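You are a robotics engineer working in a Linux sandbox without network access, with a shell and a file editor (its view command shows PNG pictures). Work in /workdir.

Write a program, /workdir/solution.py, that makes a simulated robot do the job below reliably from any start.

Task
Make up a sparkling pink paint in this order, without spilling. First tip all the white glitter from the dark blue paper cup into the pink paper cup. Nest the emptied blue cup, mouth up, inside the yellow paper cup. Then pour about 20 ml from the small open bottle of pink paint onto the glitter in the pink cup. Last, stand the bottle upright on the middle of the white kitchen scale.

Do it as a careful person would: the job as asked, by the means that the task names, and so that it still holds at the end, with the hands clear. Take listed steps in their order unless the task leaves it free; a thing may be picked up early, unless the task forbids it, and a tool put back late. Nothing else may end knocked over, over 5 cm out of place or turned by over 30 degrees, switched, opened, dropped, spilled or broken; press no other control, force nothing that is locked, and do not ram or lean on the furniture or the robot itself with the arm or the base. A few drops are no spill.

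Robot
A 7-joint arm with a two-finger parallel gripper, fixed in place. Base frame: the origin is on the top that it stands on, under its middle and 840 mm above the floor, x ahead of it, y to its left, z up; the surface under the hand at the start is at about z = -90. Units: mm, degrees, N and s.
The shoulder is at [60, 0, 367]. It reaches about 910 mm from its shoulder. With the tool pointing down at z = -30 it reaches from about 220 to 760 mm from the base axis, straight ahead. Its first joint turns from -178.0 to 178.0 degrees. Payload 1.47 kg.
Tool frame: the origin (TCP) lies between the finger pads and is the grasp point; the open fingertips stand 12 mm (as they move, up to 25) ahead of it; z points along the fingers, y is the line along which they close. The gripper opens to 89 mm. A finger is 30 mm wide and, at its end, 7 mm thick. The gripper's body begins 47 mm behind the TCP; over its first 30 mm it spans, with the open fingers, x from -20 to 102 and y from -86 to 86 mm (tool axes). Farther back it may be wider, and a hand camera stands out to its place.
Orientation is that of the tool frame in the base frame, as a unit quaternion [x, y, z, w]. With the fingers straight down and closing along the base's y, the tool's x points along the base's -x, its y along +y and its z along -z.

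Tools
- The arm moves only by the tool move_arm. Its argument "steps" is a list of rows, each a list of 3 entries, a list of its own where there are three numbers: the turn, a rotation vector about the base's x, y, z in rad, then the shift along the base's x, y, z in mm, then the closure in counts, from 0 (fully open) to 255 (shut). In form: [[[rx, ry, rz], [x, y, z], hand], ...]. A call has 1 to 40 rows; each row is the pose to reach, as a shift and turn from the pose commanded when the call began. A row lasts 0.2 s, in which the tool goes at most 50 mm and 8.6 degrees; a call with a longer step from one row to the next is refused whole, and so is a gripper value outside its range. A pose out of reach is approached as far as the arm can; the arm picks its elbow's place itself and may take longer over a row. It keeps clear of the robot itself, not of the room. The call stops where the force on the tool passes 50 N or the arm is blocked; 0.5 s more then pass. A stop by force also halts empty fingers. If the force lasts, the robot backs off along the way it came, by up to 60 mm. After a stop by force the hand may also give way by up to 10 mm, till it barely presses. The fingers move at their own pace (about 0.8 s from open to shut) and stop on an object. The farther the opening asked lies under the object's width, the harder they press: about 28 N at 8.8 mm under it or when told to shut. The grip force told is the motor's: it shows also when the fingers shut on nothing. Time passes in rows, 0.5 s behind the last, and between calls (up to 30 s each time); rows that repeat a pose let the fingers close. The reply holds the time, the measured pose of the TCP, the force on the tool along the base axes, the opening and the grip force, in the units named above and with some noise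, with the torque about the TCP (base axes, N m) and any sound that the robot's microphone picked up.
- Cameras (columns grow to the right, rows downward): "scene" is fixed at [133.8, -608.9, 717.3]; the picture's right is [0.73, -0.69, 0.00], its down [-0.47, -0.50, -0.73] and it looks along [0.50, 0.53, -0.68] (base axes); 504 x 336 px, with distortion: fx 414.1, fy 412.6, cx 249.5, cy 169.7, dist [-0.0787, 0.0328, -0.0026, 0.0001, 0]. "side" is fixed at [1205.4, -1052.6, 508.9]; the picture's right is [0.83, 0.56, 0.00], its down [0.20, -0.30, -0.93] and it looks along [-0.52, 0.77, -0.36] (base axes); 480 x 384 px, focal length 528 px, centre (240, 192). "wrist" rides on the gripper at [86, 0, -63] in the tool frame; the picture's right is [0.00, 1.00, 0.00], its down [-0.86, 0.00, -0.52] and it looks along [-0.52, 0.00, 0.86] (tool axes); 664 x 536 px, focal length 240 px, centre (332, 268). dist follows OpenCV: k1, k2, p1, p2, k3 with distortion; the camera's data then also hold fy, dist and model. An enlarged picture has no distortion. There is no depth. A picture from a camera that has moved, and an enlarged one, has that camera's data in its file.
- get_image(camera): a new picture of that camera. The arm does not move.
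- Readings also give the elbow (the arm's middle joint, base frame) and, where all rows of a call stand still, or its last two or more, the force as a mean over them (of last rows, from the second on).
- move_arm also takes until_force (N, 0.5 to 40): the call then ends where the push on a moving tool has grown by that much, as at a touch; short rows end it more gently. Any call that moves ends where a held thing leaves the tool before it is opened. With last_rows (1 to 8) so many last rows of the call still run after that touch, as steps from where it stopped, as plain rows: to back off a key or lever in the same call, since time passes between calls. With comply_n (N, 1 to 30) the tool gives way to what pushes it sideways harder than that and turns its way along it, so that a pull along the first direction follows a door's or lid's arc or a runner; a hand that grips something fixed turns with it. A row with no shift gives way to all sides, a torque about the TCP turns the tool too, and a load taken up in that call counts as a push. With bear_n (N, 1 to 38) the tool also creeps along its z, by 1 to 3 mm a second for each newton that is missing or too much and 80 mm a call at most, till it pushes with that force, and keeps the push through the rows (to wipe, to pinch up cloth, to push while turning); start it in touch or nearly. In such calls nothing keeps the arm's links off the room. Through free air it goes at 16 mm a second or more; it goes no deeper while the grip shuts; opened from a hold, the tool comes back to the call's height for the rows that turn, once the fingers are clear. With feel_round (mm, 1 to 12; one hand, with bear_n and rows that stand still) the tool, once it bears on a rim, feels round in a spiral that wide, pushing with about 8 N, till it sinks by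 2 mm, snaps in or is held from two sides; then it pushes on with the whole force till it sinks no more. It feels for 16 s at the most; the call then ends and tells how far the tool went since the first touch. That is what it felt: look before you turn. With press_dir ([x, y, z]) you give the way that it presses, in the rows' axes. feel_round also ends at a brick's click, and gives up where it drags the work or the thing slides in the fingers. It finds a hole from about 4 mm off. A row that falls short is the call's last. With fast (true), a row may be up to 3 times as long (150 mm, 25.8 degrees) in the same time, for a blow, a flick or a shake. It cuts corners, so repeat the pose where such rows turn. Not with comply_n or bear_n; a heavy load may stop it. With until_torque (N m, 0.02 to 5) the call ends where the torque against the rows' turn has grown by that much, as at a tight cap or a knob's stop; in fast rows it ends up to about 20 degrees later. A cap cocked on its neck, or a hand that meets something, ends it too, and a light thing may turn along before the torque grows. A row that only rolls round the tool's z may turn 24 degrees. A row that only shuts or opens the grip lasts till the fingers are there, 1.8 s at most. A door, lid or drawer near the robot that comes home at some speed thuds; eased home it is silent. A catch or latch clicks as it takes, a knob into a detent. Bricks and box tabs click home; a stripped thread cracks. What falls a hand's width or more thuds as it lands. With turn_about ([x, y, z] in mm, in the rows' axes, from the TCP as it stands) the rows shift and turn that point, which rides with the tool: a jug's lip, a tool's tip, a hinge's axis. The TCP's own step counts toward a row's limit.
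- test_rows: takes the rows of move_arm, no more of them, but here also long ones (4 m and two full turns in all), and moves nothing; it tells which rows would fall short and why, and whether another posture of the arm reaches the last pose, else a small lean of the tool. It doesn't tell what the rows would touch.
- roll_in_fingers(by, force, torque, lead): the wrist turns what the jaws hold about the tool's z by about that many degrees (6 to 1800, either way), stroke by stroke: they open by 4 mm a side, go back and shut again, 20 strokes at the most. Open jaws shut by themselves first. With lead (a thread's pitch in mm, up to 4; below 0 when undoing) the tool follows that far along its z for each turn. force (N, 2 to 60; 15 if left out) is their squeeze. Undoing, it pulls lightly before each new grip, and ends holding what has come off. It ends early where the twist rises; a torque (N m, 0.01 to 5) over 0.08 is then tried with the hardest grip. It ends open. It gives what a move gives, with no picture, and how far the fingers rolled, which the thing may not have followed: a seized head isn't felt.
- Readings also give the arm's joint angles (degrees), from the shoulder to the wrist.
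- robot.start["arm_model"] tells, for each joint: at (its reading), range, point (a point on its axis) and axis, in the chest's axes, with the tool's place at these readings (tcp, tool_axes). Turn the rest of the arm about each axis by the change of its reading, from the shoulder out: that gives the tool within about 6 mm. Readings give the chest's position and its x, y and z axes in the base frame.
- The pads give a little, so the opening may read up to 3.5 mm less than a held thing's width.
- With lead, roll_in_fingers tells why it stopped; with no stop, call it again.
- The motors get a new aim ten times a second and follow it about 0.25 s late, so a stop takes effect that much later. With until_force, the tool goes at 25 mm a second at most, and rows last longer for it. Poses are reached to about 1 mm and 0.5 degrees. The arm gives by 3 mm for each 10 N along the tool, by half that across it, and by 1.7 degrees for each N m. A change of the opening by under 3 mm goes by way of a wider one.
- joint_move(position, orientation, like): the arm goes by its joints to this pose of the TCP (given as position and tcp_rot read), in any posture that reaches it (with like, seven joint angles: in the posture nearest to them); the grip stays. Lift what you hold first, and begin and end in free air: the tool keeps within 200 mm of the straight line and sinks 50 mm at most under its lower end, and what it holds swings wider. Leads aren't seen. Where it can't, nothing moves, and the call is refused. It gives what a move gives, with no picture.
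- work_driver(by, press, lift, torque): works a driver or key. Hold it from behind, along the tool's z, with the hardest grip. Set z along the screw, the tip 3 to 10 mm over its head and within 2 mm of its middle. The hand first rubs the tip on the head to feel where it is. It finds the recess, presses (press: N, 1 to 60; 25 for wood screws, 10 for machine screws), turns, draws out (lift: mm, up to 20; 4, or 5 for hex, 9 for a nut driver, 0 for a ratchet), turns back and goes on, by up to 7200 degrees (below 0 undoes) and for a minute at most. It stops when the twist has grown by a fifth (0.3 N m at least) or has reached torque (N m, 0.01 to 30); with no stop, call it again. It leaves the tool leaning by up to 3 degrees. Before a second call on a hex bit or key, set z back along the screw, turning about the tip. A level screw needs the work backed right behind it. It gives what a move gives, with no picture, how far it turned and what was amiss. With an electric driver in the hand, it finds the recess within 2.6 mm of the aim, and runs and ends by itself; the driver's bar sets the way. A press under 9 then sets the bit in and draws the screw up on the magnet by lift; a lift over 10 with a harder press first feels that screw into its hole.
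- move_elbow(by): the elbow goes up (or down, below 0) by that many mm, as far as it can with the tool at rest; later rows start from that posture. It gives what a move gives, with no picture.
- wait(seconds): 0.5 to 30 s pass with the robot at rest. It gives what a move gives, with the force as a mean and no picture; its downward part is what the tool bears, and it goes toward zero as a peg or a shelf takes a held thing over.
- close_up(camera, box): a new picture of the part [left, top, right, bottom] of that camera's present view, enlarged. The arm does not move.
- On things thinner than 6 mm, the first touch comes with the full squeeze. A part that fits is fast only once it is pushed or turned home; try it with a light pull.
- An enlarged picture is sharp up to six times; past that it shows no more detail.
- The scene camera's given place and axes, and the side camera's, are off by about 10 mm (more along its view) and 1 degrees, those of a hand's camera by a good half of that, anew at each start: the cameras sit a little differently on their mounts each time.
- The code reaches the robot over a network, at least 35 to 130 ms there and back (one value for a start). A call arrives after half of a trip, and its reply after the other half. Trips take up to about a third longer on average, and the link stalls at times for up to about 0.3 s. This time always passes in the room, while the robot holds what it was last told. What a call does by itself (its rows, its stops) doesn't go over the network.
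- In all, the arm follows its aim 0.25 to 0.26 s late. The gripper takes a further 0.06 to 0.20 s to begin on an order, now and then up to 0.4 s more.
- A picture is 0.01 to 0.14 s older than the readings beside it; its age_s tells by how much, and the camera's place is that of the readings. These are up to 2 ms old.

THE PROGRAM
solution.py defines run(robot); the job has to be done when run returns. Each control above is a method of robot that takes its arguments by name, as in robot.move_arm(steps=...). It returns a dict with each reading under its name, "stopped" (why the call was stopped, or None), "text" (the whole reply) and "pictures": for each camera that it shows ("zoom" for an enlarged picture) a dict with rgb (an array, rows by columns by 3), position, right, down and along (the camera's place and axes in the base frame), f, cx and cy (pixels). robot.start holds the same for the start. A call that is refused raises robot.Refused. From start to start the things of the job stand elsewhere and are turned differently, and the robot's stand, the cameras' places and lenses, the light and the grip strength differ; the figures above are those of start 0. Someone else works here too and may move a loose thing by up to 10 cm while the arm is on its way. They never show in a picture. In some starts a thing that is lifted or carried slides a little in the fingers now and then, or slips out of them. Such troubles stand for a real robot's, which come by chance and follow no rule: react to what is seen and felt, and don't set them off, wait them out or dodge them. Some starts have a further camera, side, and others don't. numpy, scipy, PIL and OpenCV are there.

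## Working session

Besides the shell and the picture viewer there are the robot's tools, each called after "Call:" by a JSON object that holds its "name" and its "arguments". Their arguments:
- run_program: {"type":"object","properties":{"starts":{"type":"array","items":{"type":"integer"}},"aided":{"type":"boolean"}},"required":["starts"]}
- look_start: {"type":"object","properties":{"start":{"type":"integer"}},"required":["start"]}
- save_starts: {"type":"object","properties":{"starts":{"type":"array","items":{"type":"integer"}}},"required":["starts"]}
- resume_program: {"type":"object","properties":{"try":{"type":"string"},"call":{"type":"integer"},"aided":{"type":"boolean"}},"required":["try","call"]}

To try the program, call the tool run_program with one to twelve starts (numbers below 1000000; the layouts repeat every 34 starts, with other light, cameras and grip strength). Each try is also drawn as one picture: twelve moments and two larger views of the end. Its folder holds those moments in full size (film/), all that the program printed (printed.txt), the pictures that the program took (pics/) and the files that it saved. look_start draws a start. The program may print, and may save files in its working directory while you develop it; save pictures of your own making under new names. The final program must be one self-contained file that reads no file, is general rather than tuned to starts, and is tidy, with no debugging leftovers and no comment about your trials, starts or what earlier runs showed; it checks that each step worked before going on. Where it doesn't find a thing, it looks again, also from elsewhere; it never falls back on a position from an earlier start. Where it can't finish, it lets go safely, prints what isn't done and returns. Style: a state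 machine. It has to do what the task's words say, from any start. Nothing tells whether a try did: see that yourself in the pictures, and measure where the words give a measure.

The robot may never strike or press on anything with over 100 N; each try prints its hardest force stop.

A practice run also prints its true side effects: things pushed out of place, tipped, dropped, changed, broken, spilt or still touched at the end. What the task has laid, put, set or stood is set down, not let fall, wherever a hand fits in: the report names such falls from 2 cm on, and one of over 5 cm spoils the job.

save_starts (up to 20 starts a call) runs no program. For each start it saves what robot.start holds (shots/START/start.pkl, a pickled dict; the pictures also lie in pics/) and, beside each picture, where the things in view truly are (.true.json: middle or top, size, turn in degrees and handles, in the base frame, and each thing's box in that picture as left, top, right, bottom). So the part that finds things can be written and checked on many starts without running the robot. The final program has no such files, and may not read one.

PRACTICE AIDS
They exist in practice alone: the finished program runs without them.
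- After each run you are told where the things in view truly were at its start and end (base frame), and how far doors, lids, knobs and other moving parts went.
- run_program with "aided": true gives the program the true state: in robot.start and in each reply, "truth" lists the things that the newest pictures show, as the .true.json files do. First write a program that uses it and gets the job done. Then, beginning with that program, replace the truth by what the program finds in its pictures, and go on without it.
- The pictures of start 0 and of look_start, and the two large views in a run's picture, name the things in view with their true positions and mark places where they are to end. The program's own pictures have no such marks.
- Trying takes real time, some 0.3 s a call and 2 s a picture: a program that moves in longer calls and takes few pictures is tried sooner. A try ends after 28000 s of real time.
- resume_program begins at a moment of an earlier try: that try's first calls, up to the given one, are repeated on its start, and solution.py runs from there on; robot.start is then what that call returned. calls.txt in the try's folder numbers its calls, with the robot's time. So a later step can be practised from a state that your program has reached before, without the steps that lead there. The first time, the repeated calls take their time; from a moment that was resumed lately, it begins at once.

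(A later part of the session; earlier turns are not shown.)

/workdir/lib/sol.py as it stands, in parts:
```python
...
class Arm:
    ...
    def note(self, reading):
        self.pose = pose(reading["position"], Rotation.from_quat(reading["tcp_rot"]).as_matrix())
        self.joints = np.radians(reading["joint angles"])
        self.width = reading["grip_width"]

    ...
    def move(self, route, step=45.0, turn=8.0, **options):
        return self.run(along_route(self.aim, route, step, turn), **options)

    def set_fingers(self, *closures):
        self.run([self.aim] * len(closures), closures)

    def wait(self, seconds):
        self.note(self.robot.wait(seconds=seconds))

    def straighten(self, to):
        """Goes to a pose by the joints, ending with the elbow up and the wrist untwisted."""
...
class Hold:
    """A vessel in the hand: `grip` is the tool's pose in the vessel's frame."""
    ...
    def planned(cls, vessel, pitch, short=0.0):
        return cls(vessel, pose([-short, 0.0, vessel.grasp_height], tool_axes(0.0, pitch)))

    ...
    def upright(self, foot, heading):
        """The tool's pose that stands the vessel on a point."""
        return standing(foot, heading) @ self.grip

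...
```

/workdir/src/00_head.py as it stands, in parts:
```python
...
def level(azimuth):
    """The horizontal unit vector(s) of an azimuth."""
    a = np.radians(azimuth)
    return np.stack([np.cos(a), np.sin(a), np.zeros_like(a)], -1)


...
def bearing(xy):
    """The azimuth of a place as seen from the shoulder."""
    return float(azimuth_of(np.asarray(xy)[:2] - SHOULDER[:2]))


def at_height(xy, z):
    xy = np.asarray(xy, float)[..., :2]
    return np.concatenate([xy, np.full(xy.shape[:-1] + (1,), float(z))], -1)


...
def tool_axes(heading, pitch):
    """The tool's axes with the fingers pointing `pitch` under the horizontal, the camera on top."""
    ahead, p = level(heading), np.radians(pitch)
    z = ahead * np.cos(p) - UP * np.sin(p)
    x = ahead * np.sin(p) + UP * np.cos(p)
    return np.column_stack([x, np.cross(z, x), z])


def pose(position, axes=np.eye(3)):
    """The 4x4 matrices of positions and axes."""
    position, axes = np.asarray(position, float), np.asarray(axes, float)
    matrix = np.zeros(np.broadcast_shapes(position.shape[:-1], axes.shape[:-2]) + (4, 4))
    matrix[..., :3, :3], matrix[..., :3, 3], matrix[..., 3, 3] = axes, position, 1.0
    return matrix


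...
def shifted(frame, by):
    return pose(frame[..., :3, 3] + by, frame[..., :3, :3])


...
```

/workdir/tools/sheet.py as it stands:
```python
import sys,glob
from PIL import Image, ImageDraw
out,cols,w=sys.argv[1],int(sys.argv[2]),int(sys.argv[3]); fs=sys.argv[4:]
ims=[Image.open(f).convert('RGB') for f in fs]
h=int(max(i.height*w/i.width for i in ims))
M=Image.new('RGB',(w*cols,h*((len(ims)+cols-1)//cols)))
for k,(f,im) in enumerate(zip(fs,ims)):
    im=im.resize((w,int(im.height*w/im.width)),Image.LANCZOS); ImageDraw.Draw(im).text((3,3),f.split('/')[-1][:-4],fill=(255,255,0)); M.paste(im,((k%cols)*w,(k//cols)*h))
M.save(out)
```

View /workdir/view/s.png

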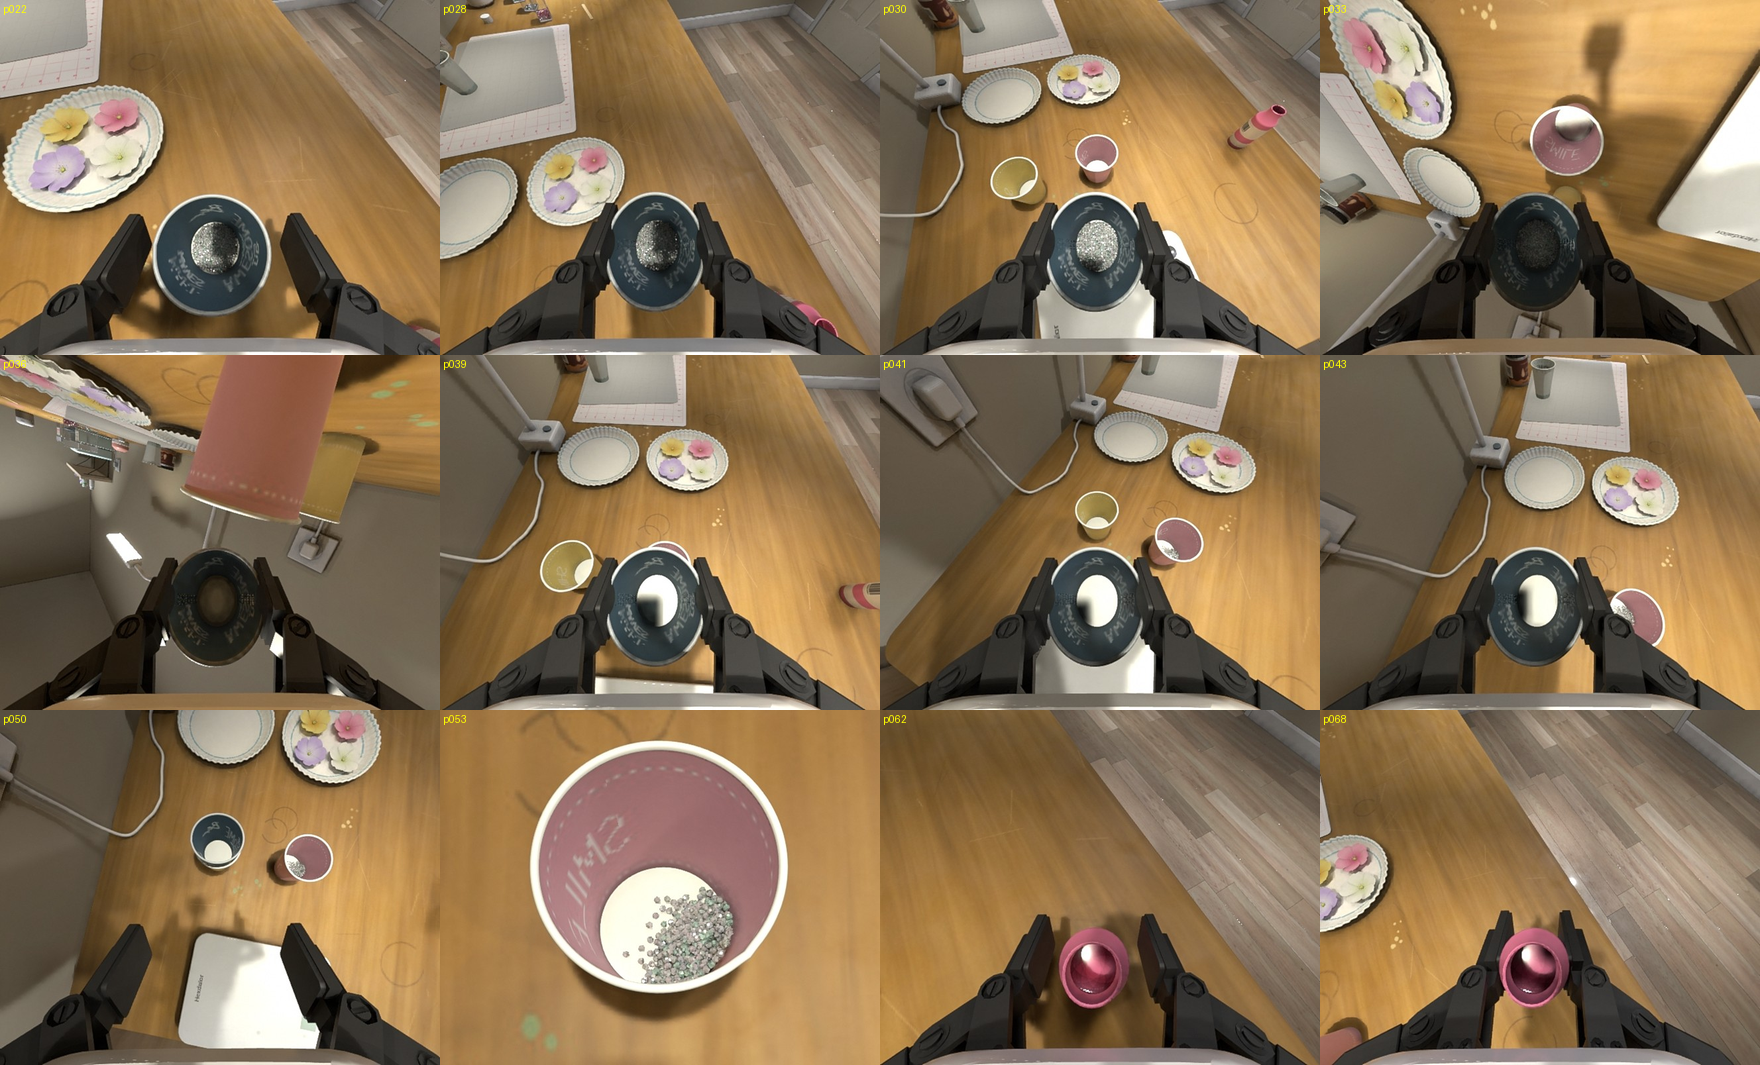

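Call:
{"name": "run_program", "arguments": {"starts": [6,40], "aided": true}}

```text
start 6: the program ran to its end; ended at 416 s after 352 calls; force stops 0; side effects: none; picture: runs/013_start6/film.png
truly, at the start (base frame, mm): paper cup middle [723.0, -168.0, -54.0], turned -56.0 degrees; paper cup middle [626.0, -12.0, -54.0], turned 163.0 degrees; paper cup middle [620.0, 110.0, -54.0], turned -134.0 degrees; paint bottle middle [609.0, -305.0, -46.0], turned 27.0 degrees; kitchen scale pan top [408.0, 28.0, -72.0], turned 0.0 degrees
truly, at the end (base frame, mm): paper cup middle [738.0, -173.0, -54.0], turned -48.0 degrees; paper cup middle [640.0, -25.0, -54.0], turned 167.0 degrees; paper cup middle [620.0, 110.0, -54.0], turned -134.0 degrees; paint bottle middle [609.0, -305.0, -46.0], turned 27.0 degrees; kitchen scale pan top [408.0, 28.0, -72.0], turned 0.0 degrees; kitchen scale tare button middle [463.0, -76.0, -71.0], slid to -0.0 (shut 0.0, open 2.0); kitchen scale middle [408.0, 10.0, -81.0], turned 0.0 degrees; fabric blossom middle [847.0, -18.0, -84.0], turned 50.0 degrees; fabric blossom middle [846.0, -81.0, -84.0], turned 0.0 degrees; paper plate middle [878.0, -50.0, -82.0], turned 0.0 degrees; lamp plug middle [630.0, 338.0, 70.0], turned 0.0 degrees; lamp cord middle [713.0, 275.0, -65.0]; fabric blossom middle [911.0, -17.0, -84.0], turned 75.0 degrees; fabric blossom middle [912.0, -82.0, -84.0], turned 25.0 degrees; paper plate middle [878.0, 145.0, -82.0], turned 0.0 degrees; sponge middle [180.0, 10.0, 16.0]
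truly, parts that move: kitchen scale tare button slides from 0 (shut) to 2 (open) mm: -0 at the start, -0 to -0 on the way, -0 at the end

start 40: the program ran to its end; ended at 434 s after 352 calls; force stops 0; side effects: none; picture: runs/013_start40/film.png
truly, at the start (base frame, mm): paper cup middle [723.0, -168.0, -54.0], turned -56.0 degrees; paper cup middle [626.0, -12.0, -54.0], turned 163.0 degrees; paper cup middle [620.0, 110.0, -54.0], turned -134.0 degrees; paint bottle middle [609.0, -305.0, -46.0], turned 27.0 degrees; kitchen scale pan top [408.0, 28.0, -72.0], turned 0.0 degrees; sponge middle [180.0, 10.0, 16.0]; kitchen scale middle [408.0, 10.0, -81.0], turned 0.0 degrees; kitchen scale tare button middle [463.0, -76.0, -71.0], slid to -0.0 (shut 0.0, open 2.0)
truly, at the end (base frame, mm): paper cup middle [738.0, -172.0, -54.0], turned -48.0 degrees; paper cup middle [637.0, -14.0, -54.0], turned 167.0 degrees; paper cup middle [620.0, 110.0, -54.0], turned -134.0 degrees; paint bottle middle [609.0, -305.0, -46.0], turned 27.0 degrees; kitchen scale pan top [408.0, 28.0, -72.0], turned 0.0 degrees; kitchen scale tare button middle [463.0, -76.0, -71.0], slid to -0.0 (shut 0.0, open 2.0); kitchen scale middle [408.0, 10.0, -81.0], turned 0.0 degrees; fabric blossom middle [847.0, -18.0, -84.0], turned 50.0 degrees; fabric blossom middle [846.0, -81.0, -84.0], turned 0.0 degrees; lamp plug middle [630.0, 338.0, 70.0], turned 0.0 degrees; paper plate middle [878.0, -50.0, -82.0], turned 0.0 degrees; lamp cord middle [713.0, 275.0, -65.0]; fabric blossom middle [911.0, -17.0, -84.0], turned 75.0 degrees; fabric blossom middle [912.0, -82.0, -84.0], turned 25.0 degrees; paper plate middle [878.0, 145.0, -82.0], turned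 0.0 degrees; sponge middle [180.0, 10.0, 16.0]
truly, parts that move: kitchen scale tare button slides from 0 (shut) to 2 (open) mm: -0 at the start, -0 to -0 on the way, -0 at the end; lamp button slides from 0 (shut) to 3 (open) mm: -0 at the start, -0 to -0 on the way, -0 at the end
```

```bash
cd /workdir && cat runs/013_start6/log.txt runs/013_start40/log.txt | sed 's/, -54.0\]//' | cut -c1-420
```

```text
air 60-100 | 0.9s 53.9/0.1 | 1.1s 53.8/0.0 | 1.1s 54.0/0.1 | 1.1s 54.1/0.0 | 1.2s 53.8/0.1 | 1.0s 54.2/0.1 | 1.0s 54.0/0.1 | 1.4s 54.0/0.0 | 1.2s 53.8/0.0 | 1.1s 53.9/0.1 | 1.1s 54.0/0.0 | 1.1s 54.2/0.0 | 1.1s 53.9/0.0 | 1.1s 54.0/0.1 | 1.0s 54.1/0.0 | 1.0s 54.0/0.1 | 0.9s 53.8/0.1 | 1.1s 53.7/0.0 | 1.1s 53.9/0.1 | 1.1s 54.1/0.1
air 82-92 | 1.3s 56.9/0.1 | 1.3s 56.9/0.1 | 1.3s 56.6/0.0 | 1.2s 56.9/0.1 | 1.3s 56.7/0.0 | 1.2s 56.9/0.0 | 1.3s 56.7/0.0 | 1.3s 56.6/0.0 | 1.3s 56.5/0.1 | 1.4s 56.9/0.0 | 1.2s 57.0/0.2 | 1.2s 56.7/0.1 | 1.3s 57.0/0.0 | 1.2s 56.9/0.0 | 1.2s 56.8/0.1 | 1.3s 56.8/0.0 | 1.3s 56.8/0.1 | 1.2s 56.9/0.1 | 1.2s 57.0/0.1 | 1.3s 56.8/0.1
air moving 60-100 | 1.3s 54.1/0.1 | 1.2s 53.7/0.0 | 1.2s 53.9/0.0 | 1.3s 54.0/0.0 | 1.3s 53.6/0.1 | 1.3s 53.7/0.1 | 1.3s 53.8/0.0 | 1.2s 53.4/0.1 | 1.2s 53.4/0.0 | 1.3s 53.6/0.0 | 1.3s 53.7/0.1 | 1.3s 53.4/0.0 | 1.3s 53.9/0.0 | 1.2s 53.7/0.1 | 1.2s 53.7/0.0
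air moving 82-92 | 1.3s 56.7/0.1 | 1.3s 56.8/0.1 | 1.3s 57.1/0.2 | 1.3s 57.3/0.0 | 1.3s 57.2/0.0 | 1.2s 57.1/0.2 | 1.2s 57.0/0.1 | 1.3s 57.2/0.0 | 1.3s 57.1/0.0 | 1.2s 57.3/0.0 | 1.3s 57.1/0.0 | 1.3s 57.3/0.0 | 1.4s 57.0/0.0 | 1.2s 57.1/0.1 | 1.3s 57.1/0.0
0 1.2s 55.1/2.9 55.0/2.0 55.0/2.0 [723.0, -168.0
0 1.0s 55.2/3.1 54.8/2.1 54.8/2.2 [723.0, -169.0
0 1.7s 54.4/3.1 53.9/2.2 53.9/2.1 [724.0, -169.0
0 1.0s 55.0/2.5 55.0/1.4 55.0/1.8 [724.0, -169.0
0 1.2s 54.9/2.8 54.3/1.7 54.7/2.3 [725.0, -170.0
0 1.3s 55.2/2.0 54.7/1.1 62.3/2.1 [725.0, -170.0
0 1.4s 55.4/2.4 54.6/1.2 54.6/1.3 [727.0, -170.0
0 0.9s 54.7/2.9 54.7/1.7 54.7/1.8 [728.0, -170.0
0 1.6s 54.0/2.8 54.4/1.7 54.4/2.2 [728.0, -171.0
0 1.2s 55.0/1.7 55.0/2.1 55.0/2.6 [729.0, -170.0
0 1.0s 54.8/3.1 54.3/2.1 54.7/1.7 [729.0, -171.0
0 1.6s 55.0/1.6 54.8/1.8 54.8/1.6 [730.0, -170.0
0 1.2s 55.0/1.7 55.0/2.4 55.0/2.3 [730.0, -170.0
0 1.7s 67.6/0.5 55.1/1.2 53.8/20.0 [730.0, -171.0
0 2.1s 56.1/4.6 54.8/1.7 54.8/2.0 [732.0, -171.0
0 0.9s 54.5/2.3 54.5/1.5 54.5/1.7 [733.0, -171.0
0 2.0s 49.9/14.4 55.0/1.2 55.0/1.2 [733.0, -172.0
0 1.7s 54.1/0.0 54.8/1.6 54.8/1.6 [734.0, -172.0
0 1.2s 54.4/2.3 54.4/1.5 54.4/1.9 [735.0, -171.0
0 0.9s 55.4/2.5 55.1/1.3 54.6/1.2 [735.0, -172.0
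0 1.9s 54.9/1.9 54.9/0.8 54.9/1.1 [736.0, -172.0
0 1.1s 54.3/1.9 54.3/2.3 54.3/2.0 [736.0, -172.0
0 2.2s 54.7/1.6 54.7/1.5 54.7/1.1 [736.0, -173.0
0 1.2s 55.4/1.3 60.4/0.0 54.9/1.4 [737.0, -173.0
1 1.7s 59.5/0.1 54.6/3.1 68.2/1.2 [626.0, -12.0
1 1.2s 54.6/1.8 54.8/2.3 54.8/1.8 [627.0, -13.0
1 2.1s 56.0/3.3 51.3/0.1 54.8/0.8 [627.0, -14.0
1 1.8s 54.3/1.4 54.3/1.4 54.3/1.5 [628.0, -13.0
1 1.7s 54.6/1.7 54.6/1.4 54.6/1.8 [629.0, -15.0
1 2.3s 55.9/5.3 54.8/0.8 54.6/1.8 [629.0, -15.0
1 1.6s 54.7/1.4 54.7/1.0 54.7/1.5 [630.0, -15.0
1 1.1s 54.5/2.3 54.5/1.6 54.5/1.5 [630.0, -15.0
1 1.3s 55.0/1.9 55.0/1.8 54.4/1.3 [631.0, -17.0
1 2.0s 54.8/1.8 54.8/1.4 54.8/1.7 [632.0, -17.0
1 1.2s 54.5/1.6 54.5/1.8 54.5/1.9 [632.0, -17.0
1 0.9s 55.1/1.3 50.0/0.0 54.9/0.5 [633.0, -17.0
1 1.6s 54.7/1.8 54.4/1.1 54.4/1.8 [635.0, -19.0
1 1.7s 54.9/1.7 54.9/1.8 54.9/1.6 [635.0, -19.0
1 1.9s 58.1/9.8 55.0/1.2 55.0/1.3 [635.0, -19.0
1 0.9s 54.4/1.9 54.4/1.9 54.4/1.3 [636.0, -18.0
1 1.2s 54.8/1.2 54.8/1.9 54.8/1.6 [637.0, -20.0
1 1.2s 54.6/1.7 54.8/1.6 54.8/2.0 [637.0, -20.0
1 1.8s 54.7/1.8 54.7/1.0 54.7/1.6 [637.0, -20.0
1 0.9s 54.4/1.2 54.4/1.4 54.4/2.1 [638.0, -20.0
1 1.0s 54.7/1.9 54.7/1.4 54.7/1.3 [638.0, -23.0
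1 1.0s 54.5/2.3 54.5/1.7 54.5/2.0 [638.0, -22.0
1 1.2s 54.9/2.2 54.4/2.0 54.4/1.6 [639.0, -22.0
1 1.6s 54.3/1.1 54.9/0.9 54.9/1.4 [639.0, -22.0
air 60-100 | 1.3s 54.1/0.0 | 1.1s 54.3/0.1 | 1.3s 54.1/0.1 | 1.3s 53.8/0.1 | 1.3s 53.7/0.0 | 1.0s 54.3/0.1 | 1.2s 53.6/0.0 | 1.0s 54.0/0.1 | 1.3s 54.0/0.1 | 1.3s 54.3/0.1 | 1.3s 54.2/0.0 | 1.2s 54.0/0.2 | 1.2s 54.0/0.0 | 1.0s 54.1/0.1 | 1.1s 54.4/0.0 | 1.3s 54.2/0.1 | 1.2s 54.1/0.1 | 1.2s 53.7/0.0 | 1.0s 54.0/0.1 | 1.1s 53.9/0.0
air 82-92 | 1.4s 56.9/0.1 | 1.3s 56.6/0.0 | 1.4s 56.9/0.1 | 1.3s 56.9/0.1 | 0.8s 56.8/0.1 | 1.3s 56.7/0.1 | 1.3s 56.9/0.0 | 1.4s 56.7/0.0 | 1.4s 56.9/0.1 | 1.4s 56.6/0.1 | 1.3s 56.6/0.0 | 0.8s 56.6/0.0 | 1.3s 56.7/0.1 | 1.4s 56.5/0.2 | 1.4s 56.8/0.2 | 1.3s 56.6/0.1 | 1.3s 57.1/0.0 | 1.3s 56.8/0.1 | 0.8s 56.6/0.0 | 0.9s 57.0/0.0
air moving 60-100 | 1.4s 54.2/0.0 | 1.4s 53.9/0.1 | 1.5s 53.8/0.1 | 1.4s 54.2/0.1 | 1.4s 54.3/0.1 | 1.4s 54.0/0.0 | 1.4s 54.1/0.1 | 1.4s 54.2/0.0 | 1.4s 53.7/0.1 | 1.4s 54.0/0.1 | 1.4s 53.9/0.0 | 1.5s 53.8/0.0 | 1.4s 54.4/0.1 | 1.4s 54.0/0.2 | 1.4s 54.3/0.0
air moving 82-92 | 1.4s 57.1/0.0 | 1.4s 56.8/0.1 | 1.4s 56.6/0.1 | 1.4s 56.5/0.1 | 1.4s 56.7/0.1 | 1.4s 56.9/0.0 | 1.4s 56.7/0.1 | 1.4s 56.9/0.0 | 1.4s 56.9/0.0 | 1.4s 56.4/0.0 | 1.3s 56.9/0.0 | 1.3s 56.9/0.0 | 1.4s 56.6/0.1 | 1.4s 57.0/0.0 | 1.3s 57.0/0.1
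0 1.3s 55.4/3.1 54.7/1.4 54.7/1.8 [723.0, -168.0
0 1.3s 55.7/2.6 55.1/1.8 55.1/1.4 [724.0, -169.0
0 1.2s 55.2/2.7 54.8/1.9 54.8/2.0 [724.0, -169.0
0 1.1s 54.7/2.3 54.7/2.1 54.7/1.9 [724.0, -169.0
0 1.2s 55.6/2.9 53.4/7.0 55.5/2.6 [725.0, -170.0
0 1.3s 54.7/2.6 54.7/1.6 54.7/1.9 [726.0, -170.0
0 1.2s 54.9/2.8 54.9/2.1 54.9/2.1 [727.0, -170.0
0 0.9s 55.4/3.1 66.2/1.5 55.0/2.5 [727.0, -170.0
0 1.1s 54.8/3.5 54.8/1.9 54.8/2.5 [728.0, -171.0
0 1.2s 55.5/3.0 55.4/1.7 55.4/2.0 [729.0, -170.0
0 1.3s 55.0/2.5 55.0/1.8 55.0/1.5 [730.0, -171.0
0 1.0s 55.0/2.5 55.0/2.0 54.7/1.5 [730.0, -171.0
0 1.2s 55.1/2.8 55.1/1.7 55.1/2.4 [730.0, -171.0
0 1.2s 55.6/2.5 55.3/2.2 55.3/1.9 [731.0, -171.0
0 1.0s 54.6/2.9 54.6/1.6 54.6/1.8 [732.0, -171.0
0 1.3s 55.1/1.7 54.7/1.6 54.7/1.8 [732.0, -171.0
0 1.4s 54.9/2.6 54.9/1.9 54.9/0.9 [733.0, -171.0
0 1.3s 55.1/2.5 54.6/1.8 54.6/1.6 [733.0, -171.0
0 1.3s 54.6/2.2 54.5/1.5 54.5/1.7 [733.0, -171.0
0 1.1s 55.1/1.9 55.1/1.2 55.1/1.6 [734.0, -171.0
0 1.2s 54.7/2.0 54.7/1.9 54.7/1.5 [734.0, -171.0
0 1.3s 54.8/3.3 54.8/2.3 54.8/2.2 [735.0, -171.0
0 1.2s 55.0/2.2 56.0/0.4 54.7/1.2 [735.0, -171.0
0 1.1s 54.5/2.1 54.5/1.4 54.5/1.8 [737.0, -172.0
1 1.2s 54.9/2.2 54.9/2.3 54.9/1.9 [626.0, -12.0
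1 1.2s 54.7/2.7 54.3/2.7 55.0/2.1 [626.0, -12.0
1 1.3s 55.5/1.9 50.5/0.0 54.5/2.0 [627.0, -12.0
1 1.7s 54.6/1.7 55.6/2.6 68.4/0.7 [628.0, -13.0
1 1.4s 55.3/2.2 54.9/2.2 54.9/1.6 [630.0, -13.0
1 1.2s 54.5/2.1 54.5/1.8 54.5/2.0 [630.0, -14.0
1 1.3s 55.1/2.0 55.1/1.8 55.1/1.3 [630.0, -14.0
1 1.0s 54.9/2.2 54.9/1.9 54.9/1.9 [631.0, -13.0
1 2.0s 54.8/1.6 54.8/0.3 54.8/1.6 [631.0, -12.0
1 1.3s 54.5/2.0 54.5/1.8 54.5/1.2 [631.0, -14.0
1 1.1s 55.0/2.1 54.8/1.8 54.8/1.4 [632.0, -13.0
1 1.1s 54.3/2.2 54.3/1.0 54.3/1.4 [632.0, -14.0
1 1.2s 55.0/1.3 54.8/1.3 54.8/1.4 [632.0, -14.0
1 1.1s 55.4/1.6 54.8/2.0 54.8/1.1 [633.0, -14.0
1 1.3s 54.4/2.4 54.4/2.1 54.4/2.0 [633.0, -14.0
1 1.3s 55.3/2.0 55.3/1.7 55.3/1.7 [634.0, -14.0
1 1.2s 54.6/1.9 54.6/1.7 54.6/1.9 [634.0, -15.0
1 1.8s 55.4/1.7 54.7/1.7 54.7/1.7 [634.0, -14.0
1 1.2s 54.4/1.7 54.4/1.3 54.4/2.0 [635.0, -14.0
1 1.1s 54.9/2.0 54.9/1.6 54.9/1.8 [635.0, -14.0
1 1.2s 54.8/2.1 54.8/2.2 54.8/2.0 [635.0, -14.0
1 2.3s 54.8/1.7 54.8/1.3 54.8/1.2 [636.0, -14.0
1 2.1s 54.5/12.1 54.4/1.4 54.4/1.3 [636.0, -14.0
1 1.1s 55.2/1.6 54.9/1.3 54.9/1.7 [637.0, -14.0
```

```bash
cd /workdir && cat > solution.py <<'EOF'
import sys; sys.path.insert(0,'/workdir/lib')
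import numpy as np, sol as S
def run(robot):
    arm=S.Arm(robot); f=open('log.txt','w')
    T=robot.start['truth']; cups=[t['centre'] for t in T if t['name']=='paper cup']
    az=S.bearing(cups[0])
    arm.straighten(S.pose(S.at_height(S.SHOULDER+560*S.level(az),200),S.tool_axes(az,45)))
    def fmt(r): return f"{r['grip_width']}/{r['grasp_force']}"+(' HEARD '+r['heard'] if 'heard' in r else '')+(' STOP' if r['stopped'] else '')
    def cup(r): return min([t for t in r['truth'] if t['name']=='paper cup'],key=lambda t:np.hypot(*(np.array(t['centre'][:2])-tool[:2,3])))
    for ci in (0,1):
        az=S.bearing(cups[ci]); hold=S.Hold.planned(S.CUP,42,0); c=cups[ci]
        tool=hold.upright(S.at_height(c,-90),az)
        arm.move([S.shifted(tool@S.pose([0,0,-70]),80*S.UP),tool@S.pose([0,0,-70]),tool],step=30)
        for rep in range(9):
            count=(100,105,110)[rep%3]
            arm.set_fingers(60); r=robot.wait(seconds=0.5)
            tool=hold.upright(S.at_height(cup(r)['centre'],-90),az); arm.move([tool])
            r=robot.move_arm(steps=[[[0,0,0],[0,0,z],count] for z in (0,4,8)]); arm.note(r); arm.closure=count
            arm.aim=arm.pose if r['stopped'] else S.shifted(tool,8*S.UP)
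            out=[fmt(r),'z%d'%cup(r)['centre'][2]]
            for k in range(10): r=robot.wait(seconds=0.5 if k<4 else 2.5); out.append(fmt(r))
            print(ci,count,*out,'z%d'%cup(r)['centre'][2],file=f,flush=True)
            robot.move_arm(steps=[[[0,0,0],[0,0,-7],count],[[0,0,0],[0,0,-7],60]]); arm.aim=S.shifted(arm.aim,-7*S.UP); arm.closure=60
        arm.set_fingers(0)
        arm.move([tool@S.pose([0,0,-70]),S.shifted(tool@S.pose([0,0,-70]),80*S.UP)])
EOF
python3 tools/sheet.py view/s.png 4 440 runs/011_start6/p0{70,73,76,77,80,81,83,85,92,93,96,98}.jpg
```

```text
(no output)
```

View /workdir/view/s.png

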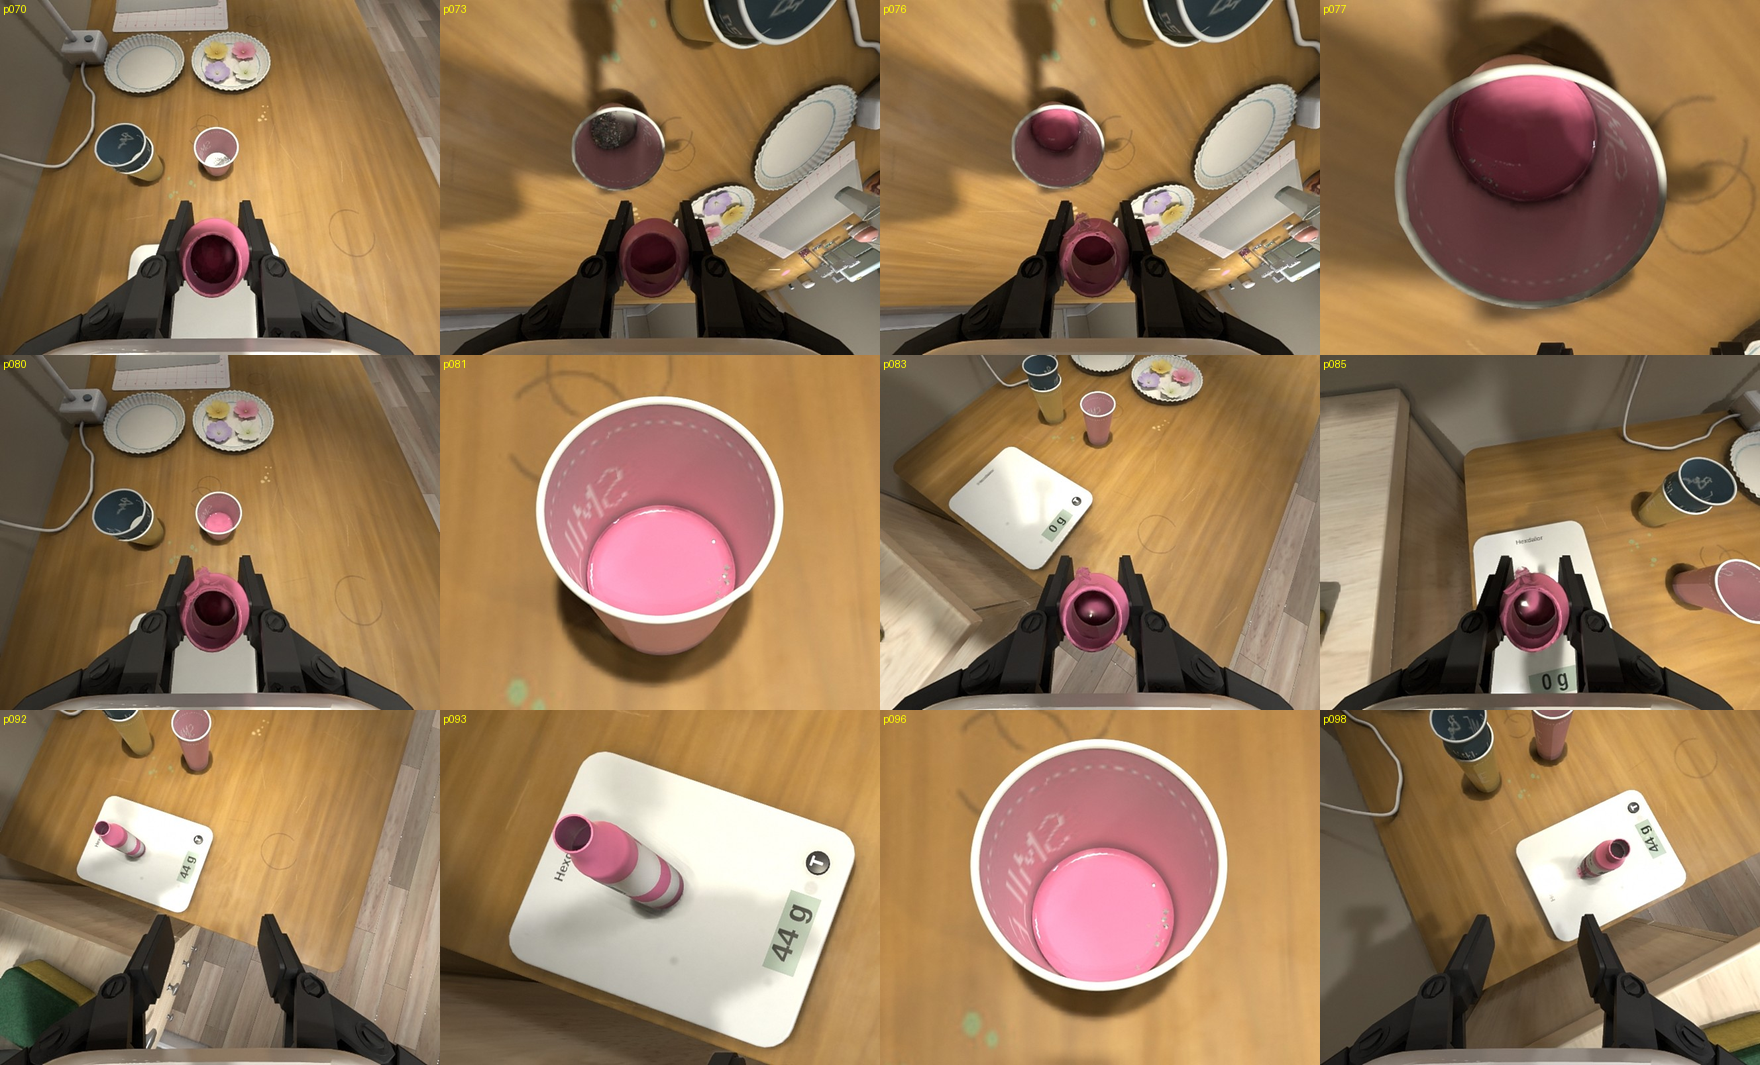

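Call:
{"name": "run_program", "arguments": {"starts": [6,40], "aided": true}}

```text
start 6: the program ran to its end; ended at 524 s after 277 calls; force stops 0; side effects: none; picture: runs/014_start6/film.png
truly, at the start (base frame, mm): paper cup middle [723.0, -168.0, -54.0], turned -56.0 degrees; paper cup middle [626.0, -12.0, -54.0], turned 163.0 degrees; paper cup middle [620.0, 110.0, -54.0], turned -134.0 degrees; paint bottle middle [609.0, -305.0, -46.0], turned 27.0 degrees; kitchen scale pan top [408.0, 28.0, -72.0], turned 0.0 degrees
truly, at the end (base frame, mm): paper cup middle [726.0, -170.0, -54.0], turned -48.0 degrees; paper cup middle [633.0, -10.0, -54.0], turned 167.0 degrees; paper cup middle [620.0, 110.0, -54.0], turned -134.0 degrees; paint bottle middle [609.0, -305.0, -46.0], turned 27.0 degrees; kitchen scale pan top [408.0, 28.0, -72.0], turned 0.0 degrees; kitchen scale tare button middle [463.0, -76.0, -71.0], slid to -0.0 (shut 0.0, open 2.0); kitchen scale middle [408.0, 10.0, -81.0], turned 0.0 degrees; fabric blossom middle [847.0, -18.0, -84.0], turned 50.0 degrees; fabric blossom middle [846.0, -81.0, -84.0], turned 0.0 degrees; lamp plug middle [630.0, 338.0, 70.0], turned 0.0 degrees; paper plate middle [878.0, -50.0, -82.0], turned 0.0 degrees; lamp cord middle [713.0, 275.0, -65.0]; fabric blossom middle [911.0, -17.0, -84.0], turned 75.0 degrees; paper plate middle [878.0, 145.0, -82.0], turned 0.0 degrees; fabric blossom middle [912.0, -82.0, -84.0], turned 25.0 degrees; sponge middle [180.0, 10.0, 16.0]
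truly, parts that move: kitchen scale tare button slides from 0 (shut) to 2 (open) mm: -0 at the start, -0 to -0 on the way, -0 at the end

start 40: the program ran to its end; ended at 545 s after 277 calls; force stops 0; side effects: none; picture: runs/014_start40/film.png
truly, at the start (base frame, mm): paper cup middle [723.0, -168.0, -54.0], turned -56.0 degrees; paper cup middle [626.0, -12.0, -54.0], turned 163.0 degrees; paper cup middle [620.0, 110.0, -54.0], turned -134.0 degrees; paint bottle middle [609.0, -305.0, -46.0], turned 27.0 degrees; kitchen scale pan top [408.0, 28.0, -72.0], turned 0.0 degrees; sponge middle [180.0, 10.0, 16.0]; kitchen scale middle [408.0, 10.0, -81.0], turned 0.0 degrees; kitchen scale tare button middle [463.0, -76.0, -71.0], slid to -0.0 (shut 0.0, open 2.0)
truly, at the end (base frame, mm): paper cup middle [728.0, -169.0, -54.0], turned -50.0 degrees; paper cup middle [627.0, -16.0, -54.0], turned 167.0 degrees; paper cup middle [620.0, 110.0, -54.0], turned -134.0 degrees; paint bottle middle [609.0, -305.0, -46.0], turned 27.0 degrees; kitchen scale pan top [408.0, 28.0, -72.0], turned 0.0 degrees; kitchen scale tare button middle [463.0, -76.0, -71.0], slid to -0.0 (shut 0.0, open 2.0); kitchen scale middle [408.0, 10.0, -81.0], turned 0.0 degrees; fabric blossom middle [847.0, -18.0, -84.0], turned 50.0 degrees; fabric blossom middle [846.0, -81.0, -84.0], turned 0.0 degrees; lamp plug middle [630.0, 338.0, 70.0], turned 0.0 degrees; paper plate middle [878.0, -50.0, -82.0], turned 0.0 degrees; lamp cord middle [713.0, 275.0, -65.0]; fabric blossom middle [911.0, -17.0, -84.0], turned 75.0 degrees; fabric blossom middle [912.0, -82.0, -84.0], turned 25.0 degrees; paper plate middle [878.0, 145.0, -82.0], turned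 0.0 degrees; sponge middle [180.0, 10.0, 16.0]
truly, parts that move: kitchen scale tare button slides from 0 (shut) to 2 (open) mm: -0 at the start, -0 to -0 on the way, -0 at the end; lamp button slides from 0 (shut) to 3 (open) mm: -0 at the start, -0 to -0 on the way, -0 at the end
```

```bash
cd /workdir && cat runs/014_start6/log.txt runs/014_start40/log.txt | cut -c1-220
```

```text
0 100 54.7/1.7 z-47 54.7/1.6 54.7/1.9 54.7/2.6 54.7/1.4 54.7/1.4 54.7/1.6 54.7/1.6 54.7/1.8 54.7/1.6 54.7/1.5 z-47
0 105 53.4/2.8 z-48 53.4/2.8 53.4/1.7 53.4/1.9 53.4/2.5 53.4/2.4 53.4/2.3 53.4/2.4 53.4/2.4 53.4/2.1 53.4/2.4 z-48
0 110 51.9/3.5 z-48 51.9/3.4 51.9/3.7 51.9/3.3 51.9/3.2 51.9/3.5 51.9/3.1 51.9/2.7 51.9/2.9 51.9/3.2 51.9/3.4 z-47
0 100 54.7/1.7 z-48 54.7/1.5 54.7/1.0 54.7/1.5 54.7/1.6 54.7/1.7 54.7/1.6 54.7/1.3 54.7/1.6 54.7/1.3 54.7/1.7 z-48
0 105 53.3/1.4 STOP z-54 53.7/2.5 53.7/2.1 53.7/1.8 53.7/1.9 53.7/1.6 53.7/2.5 53.7/3.0 53.7/2.3 53.7/1.8 53.7/1.8 z-54
0 110 51.6/2.9 z-48 51.6/3.6 51.6/2.7 51.6/3.1 51.6/3.5 51.6/3.6 51.6/3.0 51.6/3.8 51.6/3.6 51.6/2.8 51.6/2.9 z-47
0 100 57.4/8.5 STOP z-54 54.8/1.8 54.8/1.7 54.8/1.3 54.8/2.2 54.8/1.5 54.8/1.8 54.3/0.9 54.9/1.7 54.9/1.3 54.8/1.4 z-54
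0 105 53.5/2.1 z-48 53.2/2.3 53.2/1.5 53.2/2.1 53.2/2.0 53.2/1.9 53.2/1.5 53.2/2.1 53.2/2.5 53.2/2.5 53.2/1.8 z-48
0 110 51.1/3.2 z-48 51.1/4.0 51.1/3.5 51.1/2.7 51.1/3.5 51.1/3.4 51.1/3.1 51.1/3.4 51.1/2.9 51.1/3.3 51.1/3.3 z-48
1 100 54.9/1.3 z-47 54.9/2.0 54.9/1.4 54.9/1.5 54.9/1.8 54.9/1.6 54.9/1.8 54.9/1.9 54.9/1.4 54.9/1.5 54.9/1.5 z-48
1 105 53.8/2.7 z-47 53.8/2.5 53.1/2.4 53.1/2.2 53.1/2.2 53.1/2.8 53.1/2.4 53.1/1.7 53.1/1.7 53.1/2.3 53.1/2.2 z-47
1 110 51.8/2.7 z-49 51.8/3.3 51.8/3.3 51.8/2.7 51.8/3.1 51.8/3.4 51.8/3.6 51.8/3.0 51.8/3.0 51.8/3.7 51.8/3.0 z-49
1 100 54.5/1.3 z-46 54.5/1.3 54.5/1.3 54.5/1.6 54.5/1.2 54.5/1.2 54.5/1.7 54.5/1.0 54.5/1.2 54.5/1.0 54.5/1.4 z-46
1 105 53.5/3.8 STOP z-54 53.2/2.4 53.2/2.3 53.2/2.2 53.2/2.1 53.2/2.0 53.2/2.9 53.2/2.0 53.2/2.1 53.2/2.2 53.2/2.3 z-54
1 110 51.7/2.7 z-47 51.7/2.9 51.7/2.8 51.7/3.2 51.7/3.0 51.7/3.4 51.7/3.7 51.7/3.2 51.7/3.5 51.7/2.9 51.7/3.3 z-47
1 100 48.9/0.1 z-50 54.5/1.2 54.5/1.1 54.5/1.3 54.5/1.6 54.5/1.0 54.5/1.5 54.5/1.5 54.5/1.7 54.5/1.4 54.5/1.0 z-54
1 105 53.1/1.6 z-47 53.1/2.0 53.1/2.2 53.1/1.8 53.1/1.3 53.1/1.7 53.1/1.8 53.1/1.6 53.1/1.8 53.1/1.6 53.1/2.1 z-47
1 110 52.9/4.7 STOP z-54 51.4/2.6 51.4/2.5 51.4/2.6 51.4/2.7 51.4/3.1 51.4/3.0 51.4/2.6 51.4/2.6 51.4/2.7 51.4/2.7 z-54
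0 100 55.0/2.1 z-48 55.0/1.8 55.0/1.6 55.0/2.1 55.0/1.2 55.0/2.0 55.0/1.2 55.0/2.0 55.0/1.4 55.0/2.0 55.0/1.6 z-48
0 105 53.7/2.2 z-47 53.7/1.4 53.7/1.9 53.7/1.9 53.7/1.8 53.7/2.2 53.7/2.4 53.7/2.2 53.7/1.9 53.7/2.3 53.7/2.4 z-47
0 110 52.0/3.1 z-48 52.0/3.2 52.0/3.2 52.0/3.5 52.0/3.4 52.0/3.4 52.0/3.4 52.0/2.4 52.0/3.7 52.0/3.1 52.0/3.3 z-48
0 100 56.6/6.3 STOP z-54 53.0/0.1 55.1/1.5 55.1/1.1 55.1/1.7 55.1/1.9 55.1/1.4 55.1/1.1 55.1/1.5 55.1/1.4 55.1/1.4 z-53
0 105 53.8/2.4 z-47 53.8/1.9 53.8/2.0 53.8/1.4 53.8/1.9 53.8/2.1 53.8/1.6 53.8/2.0 53.8/1.6 53.8/1.7 53.8/1.8 z-46
0 110 51.5/3.0 z-48 51.5/2.5 51.5/3.0 51.5/2.8 51.5/2.7 51.5/3.0 51.5/2.7 51.5/3.1 51.5/3.3 51.5/3.1 51.5/2.5 z-48
0 100 54.9/1.5 z-47 54.9/1.0 54.9/1.3 54.9/1.6 54.9/1.0 54.9/1.0 54.9/1.5 54.9/1.3 54.9/1.2 54.9/1.2 54.9/0.9 z-47
0 105 53.4/2.8 z-47 53.0/1.7 53.0/1.2 53.0/1.9 53.0/1.7 53.0/1.4 53.0/2.5 53.0/2.0 53.0/1.5 53.0/1.7 53.0/2.7 z-47
0 110 52.5/2.3 z-47 51.9/2.6 51.9/2.2 51.9/2.6 51.9/2.9 51.9/2.2 51.9/2.9 51.9/2.4 51.9/2.7 51.9/2.5 51.9/1.6 z-47
1 100 54.5/1.6 z-47 54.5/2.1 54.5/1.9 54.5/1.0 54.5/1.7 54.5/1.5 54.5/1.8 54.5/1.6 54.5/1.3 54.5/1.5 54.5/1.1 z-47
1 105 53.1/2.5 z-47 53.3/2.6 53.3/2.2 53.3/1.9 53.3/1.8 53.3/2.5 53.3/2.7 53.3/2.3 53.3/2.3 53.3/2.1 53.3/2.9 z-47
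1 110 51.6/3.3 z-48 51.6/3.1 51.6/3.1 51.6/3.4 51.6/3.2 51.6/2.8 51.6/2.9 51.6/3.0 51.6/3.7 51.6/2.8 51.6/3.0 z-48
1 100 54.5/1.7 z-47 54.5/1.3 54.5/1.4 54.5/1.6 54.5/1.8 54.5/1.1 54.5/1.5 54.5/1.3 54.5/0.5 54.5/1.0 54.5/1.3 z-47
1 105 52.1/0.6 z-48 53.3/2.7 53.3/2.0 53.3/2.2 53.3/2.1 53.3/1.6 53.3/2.2 53.3/2.2 53.3/2.4 53.3/2.3 53.3/1.7 z-48
1 110 52.1/2.8 z-48 52.1/2.4 52.1/2.5 52.1/2.2 52.1/3.4 52.1/2.7 52.1/2.7 52.1/2.5 52.1/2.5 52.1/2.5 52.1/2.7 z-48
1 100 54.5/1.4 z-47 54.5/1.4 54.5/1.4 54.5/1.6 54.5/1.7 54.5/2.3 54.5/1.9 54.5/1.4 54.5/1.4 54.5/1.8 54.5/1.2 z-47
1 105 53.3/1.7 z-47 53.3/2.2 53.3/2.1 53.3/2.1 53.3/1.3 53.3/1.7 53.3/2.1 53.3/2.2 53.3/2.0 53.3/2.1 53.3/2.4 z-47
1 110 51.8/2.9 z-47 51.8/3.1 51.8/3.2 51.8/3.0 51.8/3.0 51.8/3.2 51.8/3.2 51.8/2.5 51.8/3.0 51.8/3.2 51.8/3.1 z-47
```

```bash
cd /workdir && cat > solution.py <<'EOF'
import sys; sys.path.insert(0,'/workdir/lib')
import numpy as np, sol as S
def run(robot):
    arm=S.Arm(robot); f=open('log.txt','w')
    T=robot.start['truth']; cups=[t['centre'] for t in T if t['name']=='paper cup']
    az=S.bearing(cups[0])
    arm.straighten(S.pose(S.at_height(S.SHOULDER+560*S.level(az),200),S.tool_axes(az,45)))
    def fmt(r): return f"{r['grip_width']}/{r['grasp_force']}"+(' HEARD '+r['heard'] if 'heard' in r else '')+(' STOP' if r['stopped'] else '')
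    def cup(r): return min([t for t in r['truth'] if t['name']=='paper cup'],key=lambda t:np.hypot(*(np.array(t['centre'][:2])-tool[:2,3])))
    V={'A':[(1,92),(2,92),(3,92),(4,92),(5,92),(6,92),(7,92),(8,92)],
       'B':[(2,68),(4,92),(6,92),(8,92),(10,92),(12,92)],
       'C':[(0,88),(4,88),(8,88)],
       'D':[(3,68),(6,100),(9,100),(12,100),(15,100)]}
    for ci in (0,1,2):
        az=S.bearing(cups[ci]); hold=S.Hold.planned(S.CUP,40,0); c=cups[ci]
        tool=hold.upright(S.at_height(c,-90),az)
        arm.move([S.shifted(tool@S.pose([0,0,-70]),80*S.UP),tool@S.pose([0,0,-70]),tool],step=30)
        r=robot.wait(seconds=0.5); arm.closure=68
        for rep in range(20):
            v='ABCD'[rep%4]; low={'A':1,'B':4,'C':0,'D':6}[v]
            tool=hold.upright(S.at_height(cup(r)['centre'],-90-low),az); arm.move([tool,tool]); t0=robot.wait(seconds=0.5)['t']
            r=robot.move_arm(steps=[[[0,0,0],[0,0,z],count] for z,count in V[v]]); arm.note(r)
            arm.aim=arm.pose if r['stopped'] else S.shifted(tool,V[v][-1][0]*S.UP)
            def rel(r): return '(z%d, below tcp %.0f)'%(cup(r)['centre'][2],r['position'][2]-cup(r)['centre'][2])
            out=['%.1fs'%(r['t']-t0),fmt(r),rel(r)]
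            if not r['stopped']:
                t0=r['t']; r=robot.move_arm(steps=[[[0,0,0],[0,0,0],100 if v=='D' else 104]]); out+=['%.1fs'%(r['t']-t0),fmt(r),rel(r)]
            print(v,ci,*out,file=f,flush=True)
            dz=-53-cup(r)['centre'][2]
            r=robot.move_arm(steps=[[[0,0,0],[0,0,dz],100 if v=='D' else 104],[[0,0,0],[0,0,dz],68]]); arm.note(r); arm.aim=arm.pose if r['stopped'] else S.shifted(arm.aim,dz*S.UP); arm.closure=68
        arm.set_fingers(0)
        arm.move([tool@S.pose([0,0,-70]),S.shifted(tool@S.pose([0,0,-70]),80*S.UP)])
EOF
```

```text
(no output)
```

Call:
{"name": "run_program", "arguments": {"starts": [6,74], "aided": true}}

```text
start 6: the program ran to its end; ended at 379 s after 299 calls; force stops 0; side effects: mix cup was pushed out of place; picture: runs/015_start6/film.png
truly, at the start (base frame, mm): paper cup middle [723.0, -168.0, -54.0], turned -56.0 degrees; paper cup middle [626.0, -12.0, -54.0], turned 163.0 degrees; paper cup middle [620.0, 110.0, -54.0], turned -134.0 degrees; paint bottle middle [609.0, -305.0, -46.0], turned 27.0 degrees; kitchen scale pan top [408.0, 28.0, -72.0], turned 0.0 degrees
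truly, at the end (base frame, mm): paper cup middle [746.0, -171.0, -54.0], turned -48.0 degrees; paper cup middle [763.0, 38.0, -54.0], turned 145.0 degrees; paper cup middle [644.0, 121.0, -54.0], turned -135.0 degrees; paint bottle middle [609.0, -305.0, -46.0], turned 27.0 degrees; kitchen scale pan top [408.0, 28.0, -72.0], turned 0.0 degrees; lamp plug middle [630.0, 338.0, 70.0], turned 0.0 degrees; lamp cord middle [713.0, 275.0, -65.0]; kitchen scale middle [408.0, 10.0, -81.0], turned 0.0 degrees; kitchen scale tare button middle [463.0, -76.0, -71.0], slid to -0.0 (shut 0.0, open 2.0); fabric blossom middle [847.0, -18.0, -84.0], turned 50.0 degrees; paper plate middle [878.0, 145.0, -82.0], turned 0.0 degrees; fabric blossom middle [846.0, -81.0, -84.0], turned 0.0 degrees; paper plate middle [878.0, -50.0, -82.0], turned 0.0 degrees; fabric blossom middle [911.0, -17.0, -84.0], turned 75.0 degrees; lamp button middle [920.0, 263.0, -56.0], slid to -0.0 (shut 0.0, open 3.0); fabric blossom middle [912.0, -82.0, -84.0], turned 25.0 degrees
truly, parts that move: kitchen scale tare button slides from 0 (shut) to 2 (open) mm: -0 at the start, -0 to -0 on the way, -0 at the end; lamp button slides from 0 (shut) to 3 (open) mm: -0 at the start, -0 to -0 on the way, -0 at the end

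start 74: the program ran to its end; ended at 409 s after 310 calls; force stops 0; side effects: mix cup was pushed out of place; picture: runs/015_start74/film.png
truly, at the start (base frame, mm): paper cup middle [723.0, -168.0, -54.0], turned -56.0 degrees; paper cup middle [626.0, -12.0, -54.0], turned 163.0 degrees; paper cup middle [620.0, 110.0, -54.0], turned -134.0 degrees; paint bottle middle [609.0, -305.0, -46.0], turned 27.0 degrees; kitchen scale pan top [408.0, 28.0, -72.0], turned 0.0 degrees; kitchen scale tare button middle [463.0, -76.0, -71.0], slid to -0.0 (shut 0.0, open 2.0); kitchen scale middle [408.0, 10.0, -81.0], turned 0.0 degrees; sponge middle [180.0, 10.0, 16.0]
truly, at the end (base frame, mm): paper cup middle [729.0, -175.0, -54.0], turned -48.0 degrees; paper cup middle [763.0, -82.0, -54.0], turned -170.0 degrees; paper cup middle [629.0, 120.0, -54.0], turned -134.0 degrees; paint bottle middle [609.0, -305.0, -46.0], turned 27.0 degrees; kitchen scale pan top [408.0, 28.0, -72.0], turned 0.0 degrees; lamp plug middle [630.0, 338.0, 70.0], turned 0.0 degrees; kitchen scale middle [408.0, 10.0, -81.0], turned 0.0 degrees; lamp cord middle [713.0, 275.0, -65.0]; kitchen scale tare button middle [463.0, -76.0, -71.0], slid to -0.0 (shut 0.0, open 2.0); fabric blossom middle [847.0, -18.0, -84.0], turned 50.0 degrees; paper plate middle [878.0, 145.0, -82.0], turned 0.0 degrees; fabric blossom middle [846.0, -81.0, -84.0], turned 0.0 degrees; paper plate middle [878.0, -50.0, -82.0], turned 0.0 degrees; fabric blossom middle [911.0, -17.0, -84.0], turned 75.0 degrees; lamp button middle [920.0, 263.0, -56.0], slid to -0.0 (shut 0.0, open 3.0); sponge middle [180.0, 10.0, 16.0]
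truly, parts that move: kitchen scale tare button slides from 0 (shut) to 2 (open) mm: -0 at the start, -0 to -0 on the way, -0 at the end; lamp button slides from 0 (shut) to 3 (open) mm: -0 at the start, -0 to -0 on the way, -0 at the end
```

```bash
cd /workdir && cat runs/015_start*/log.txt | sed 's/below tcp //g' | sort -s -k1,1 | cut -c1-100 | paste - - | column -t -s$'\t'
```

```text
bash: column: command not found
```

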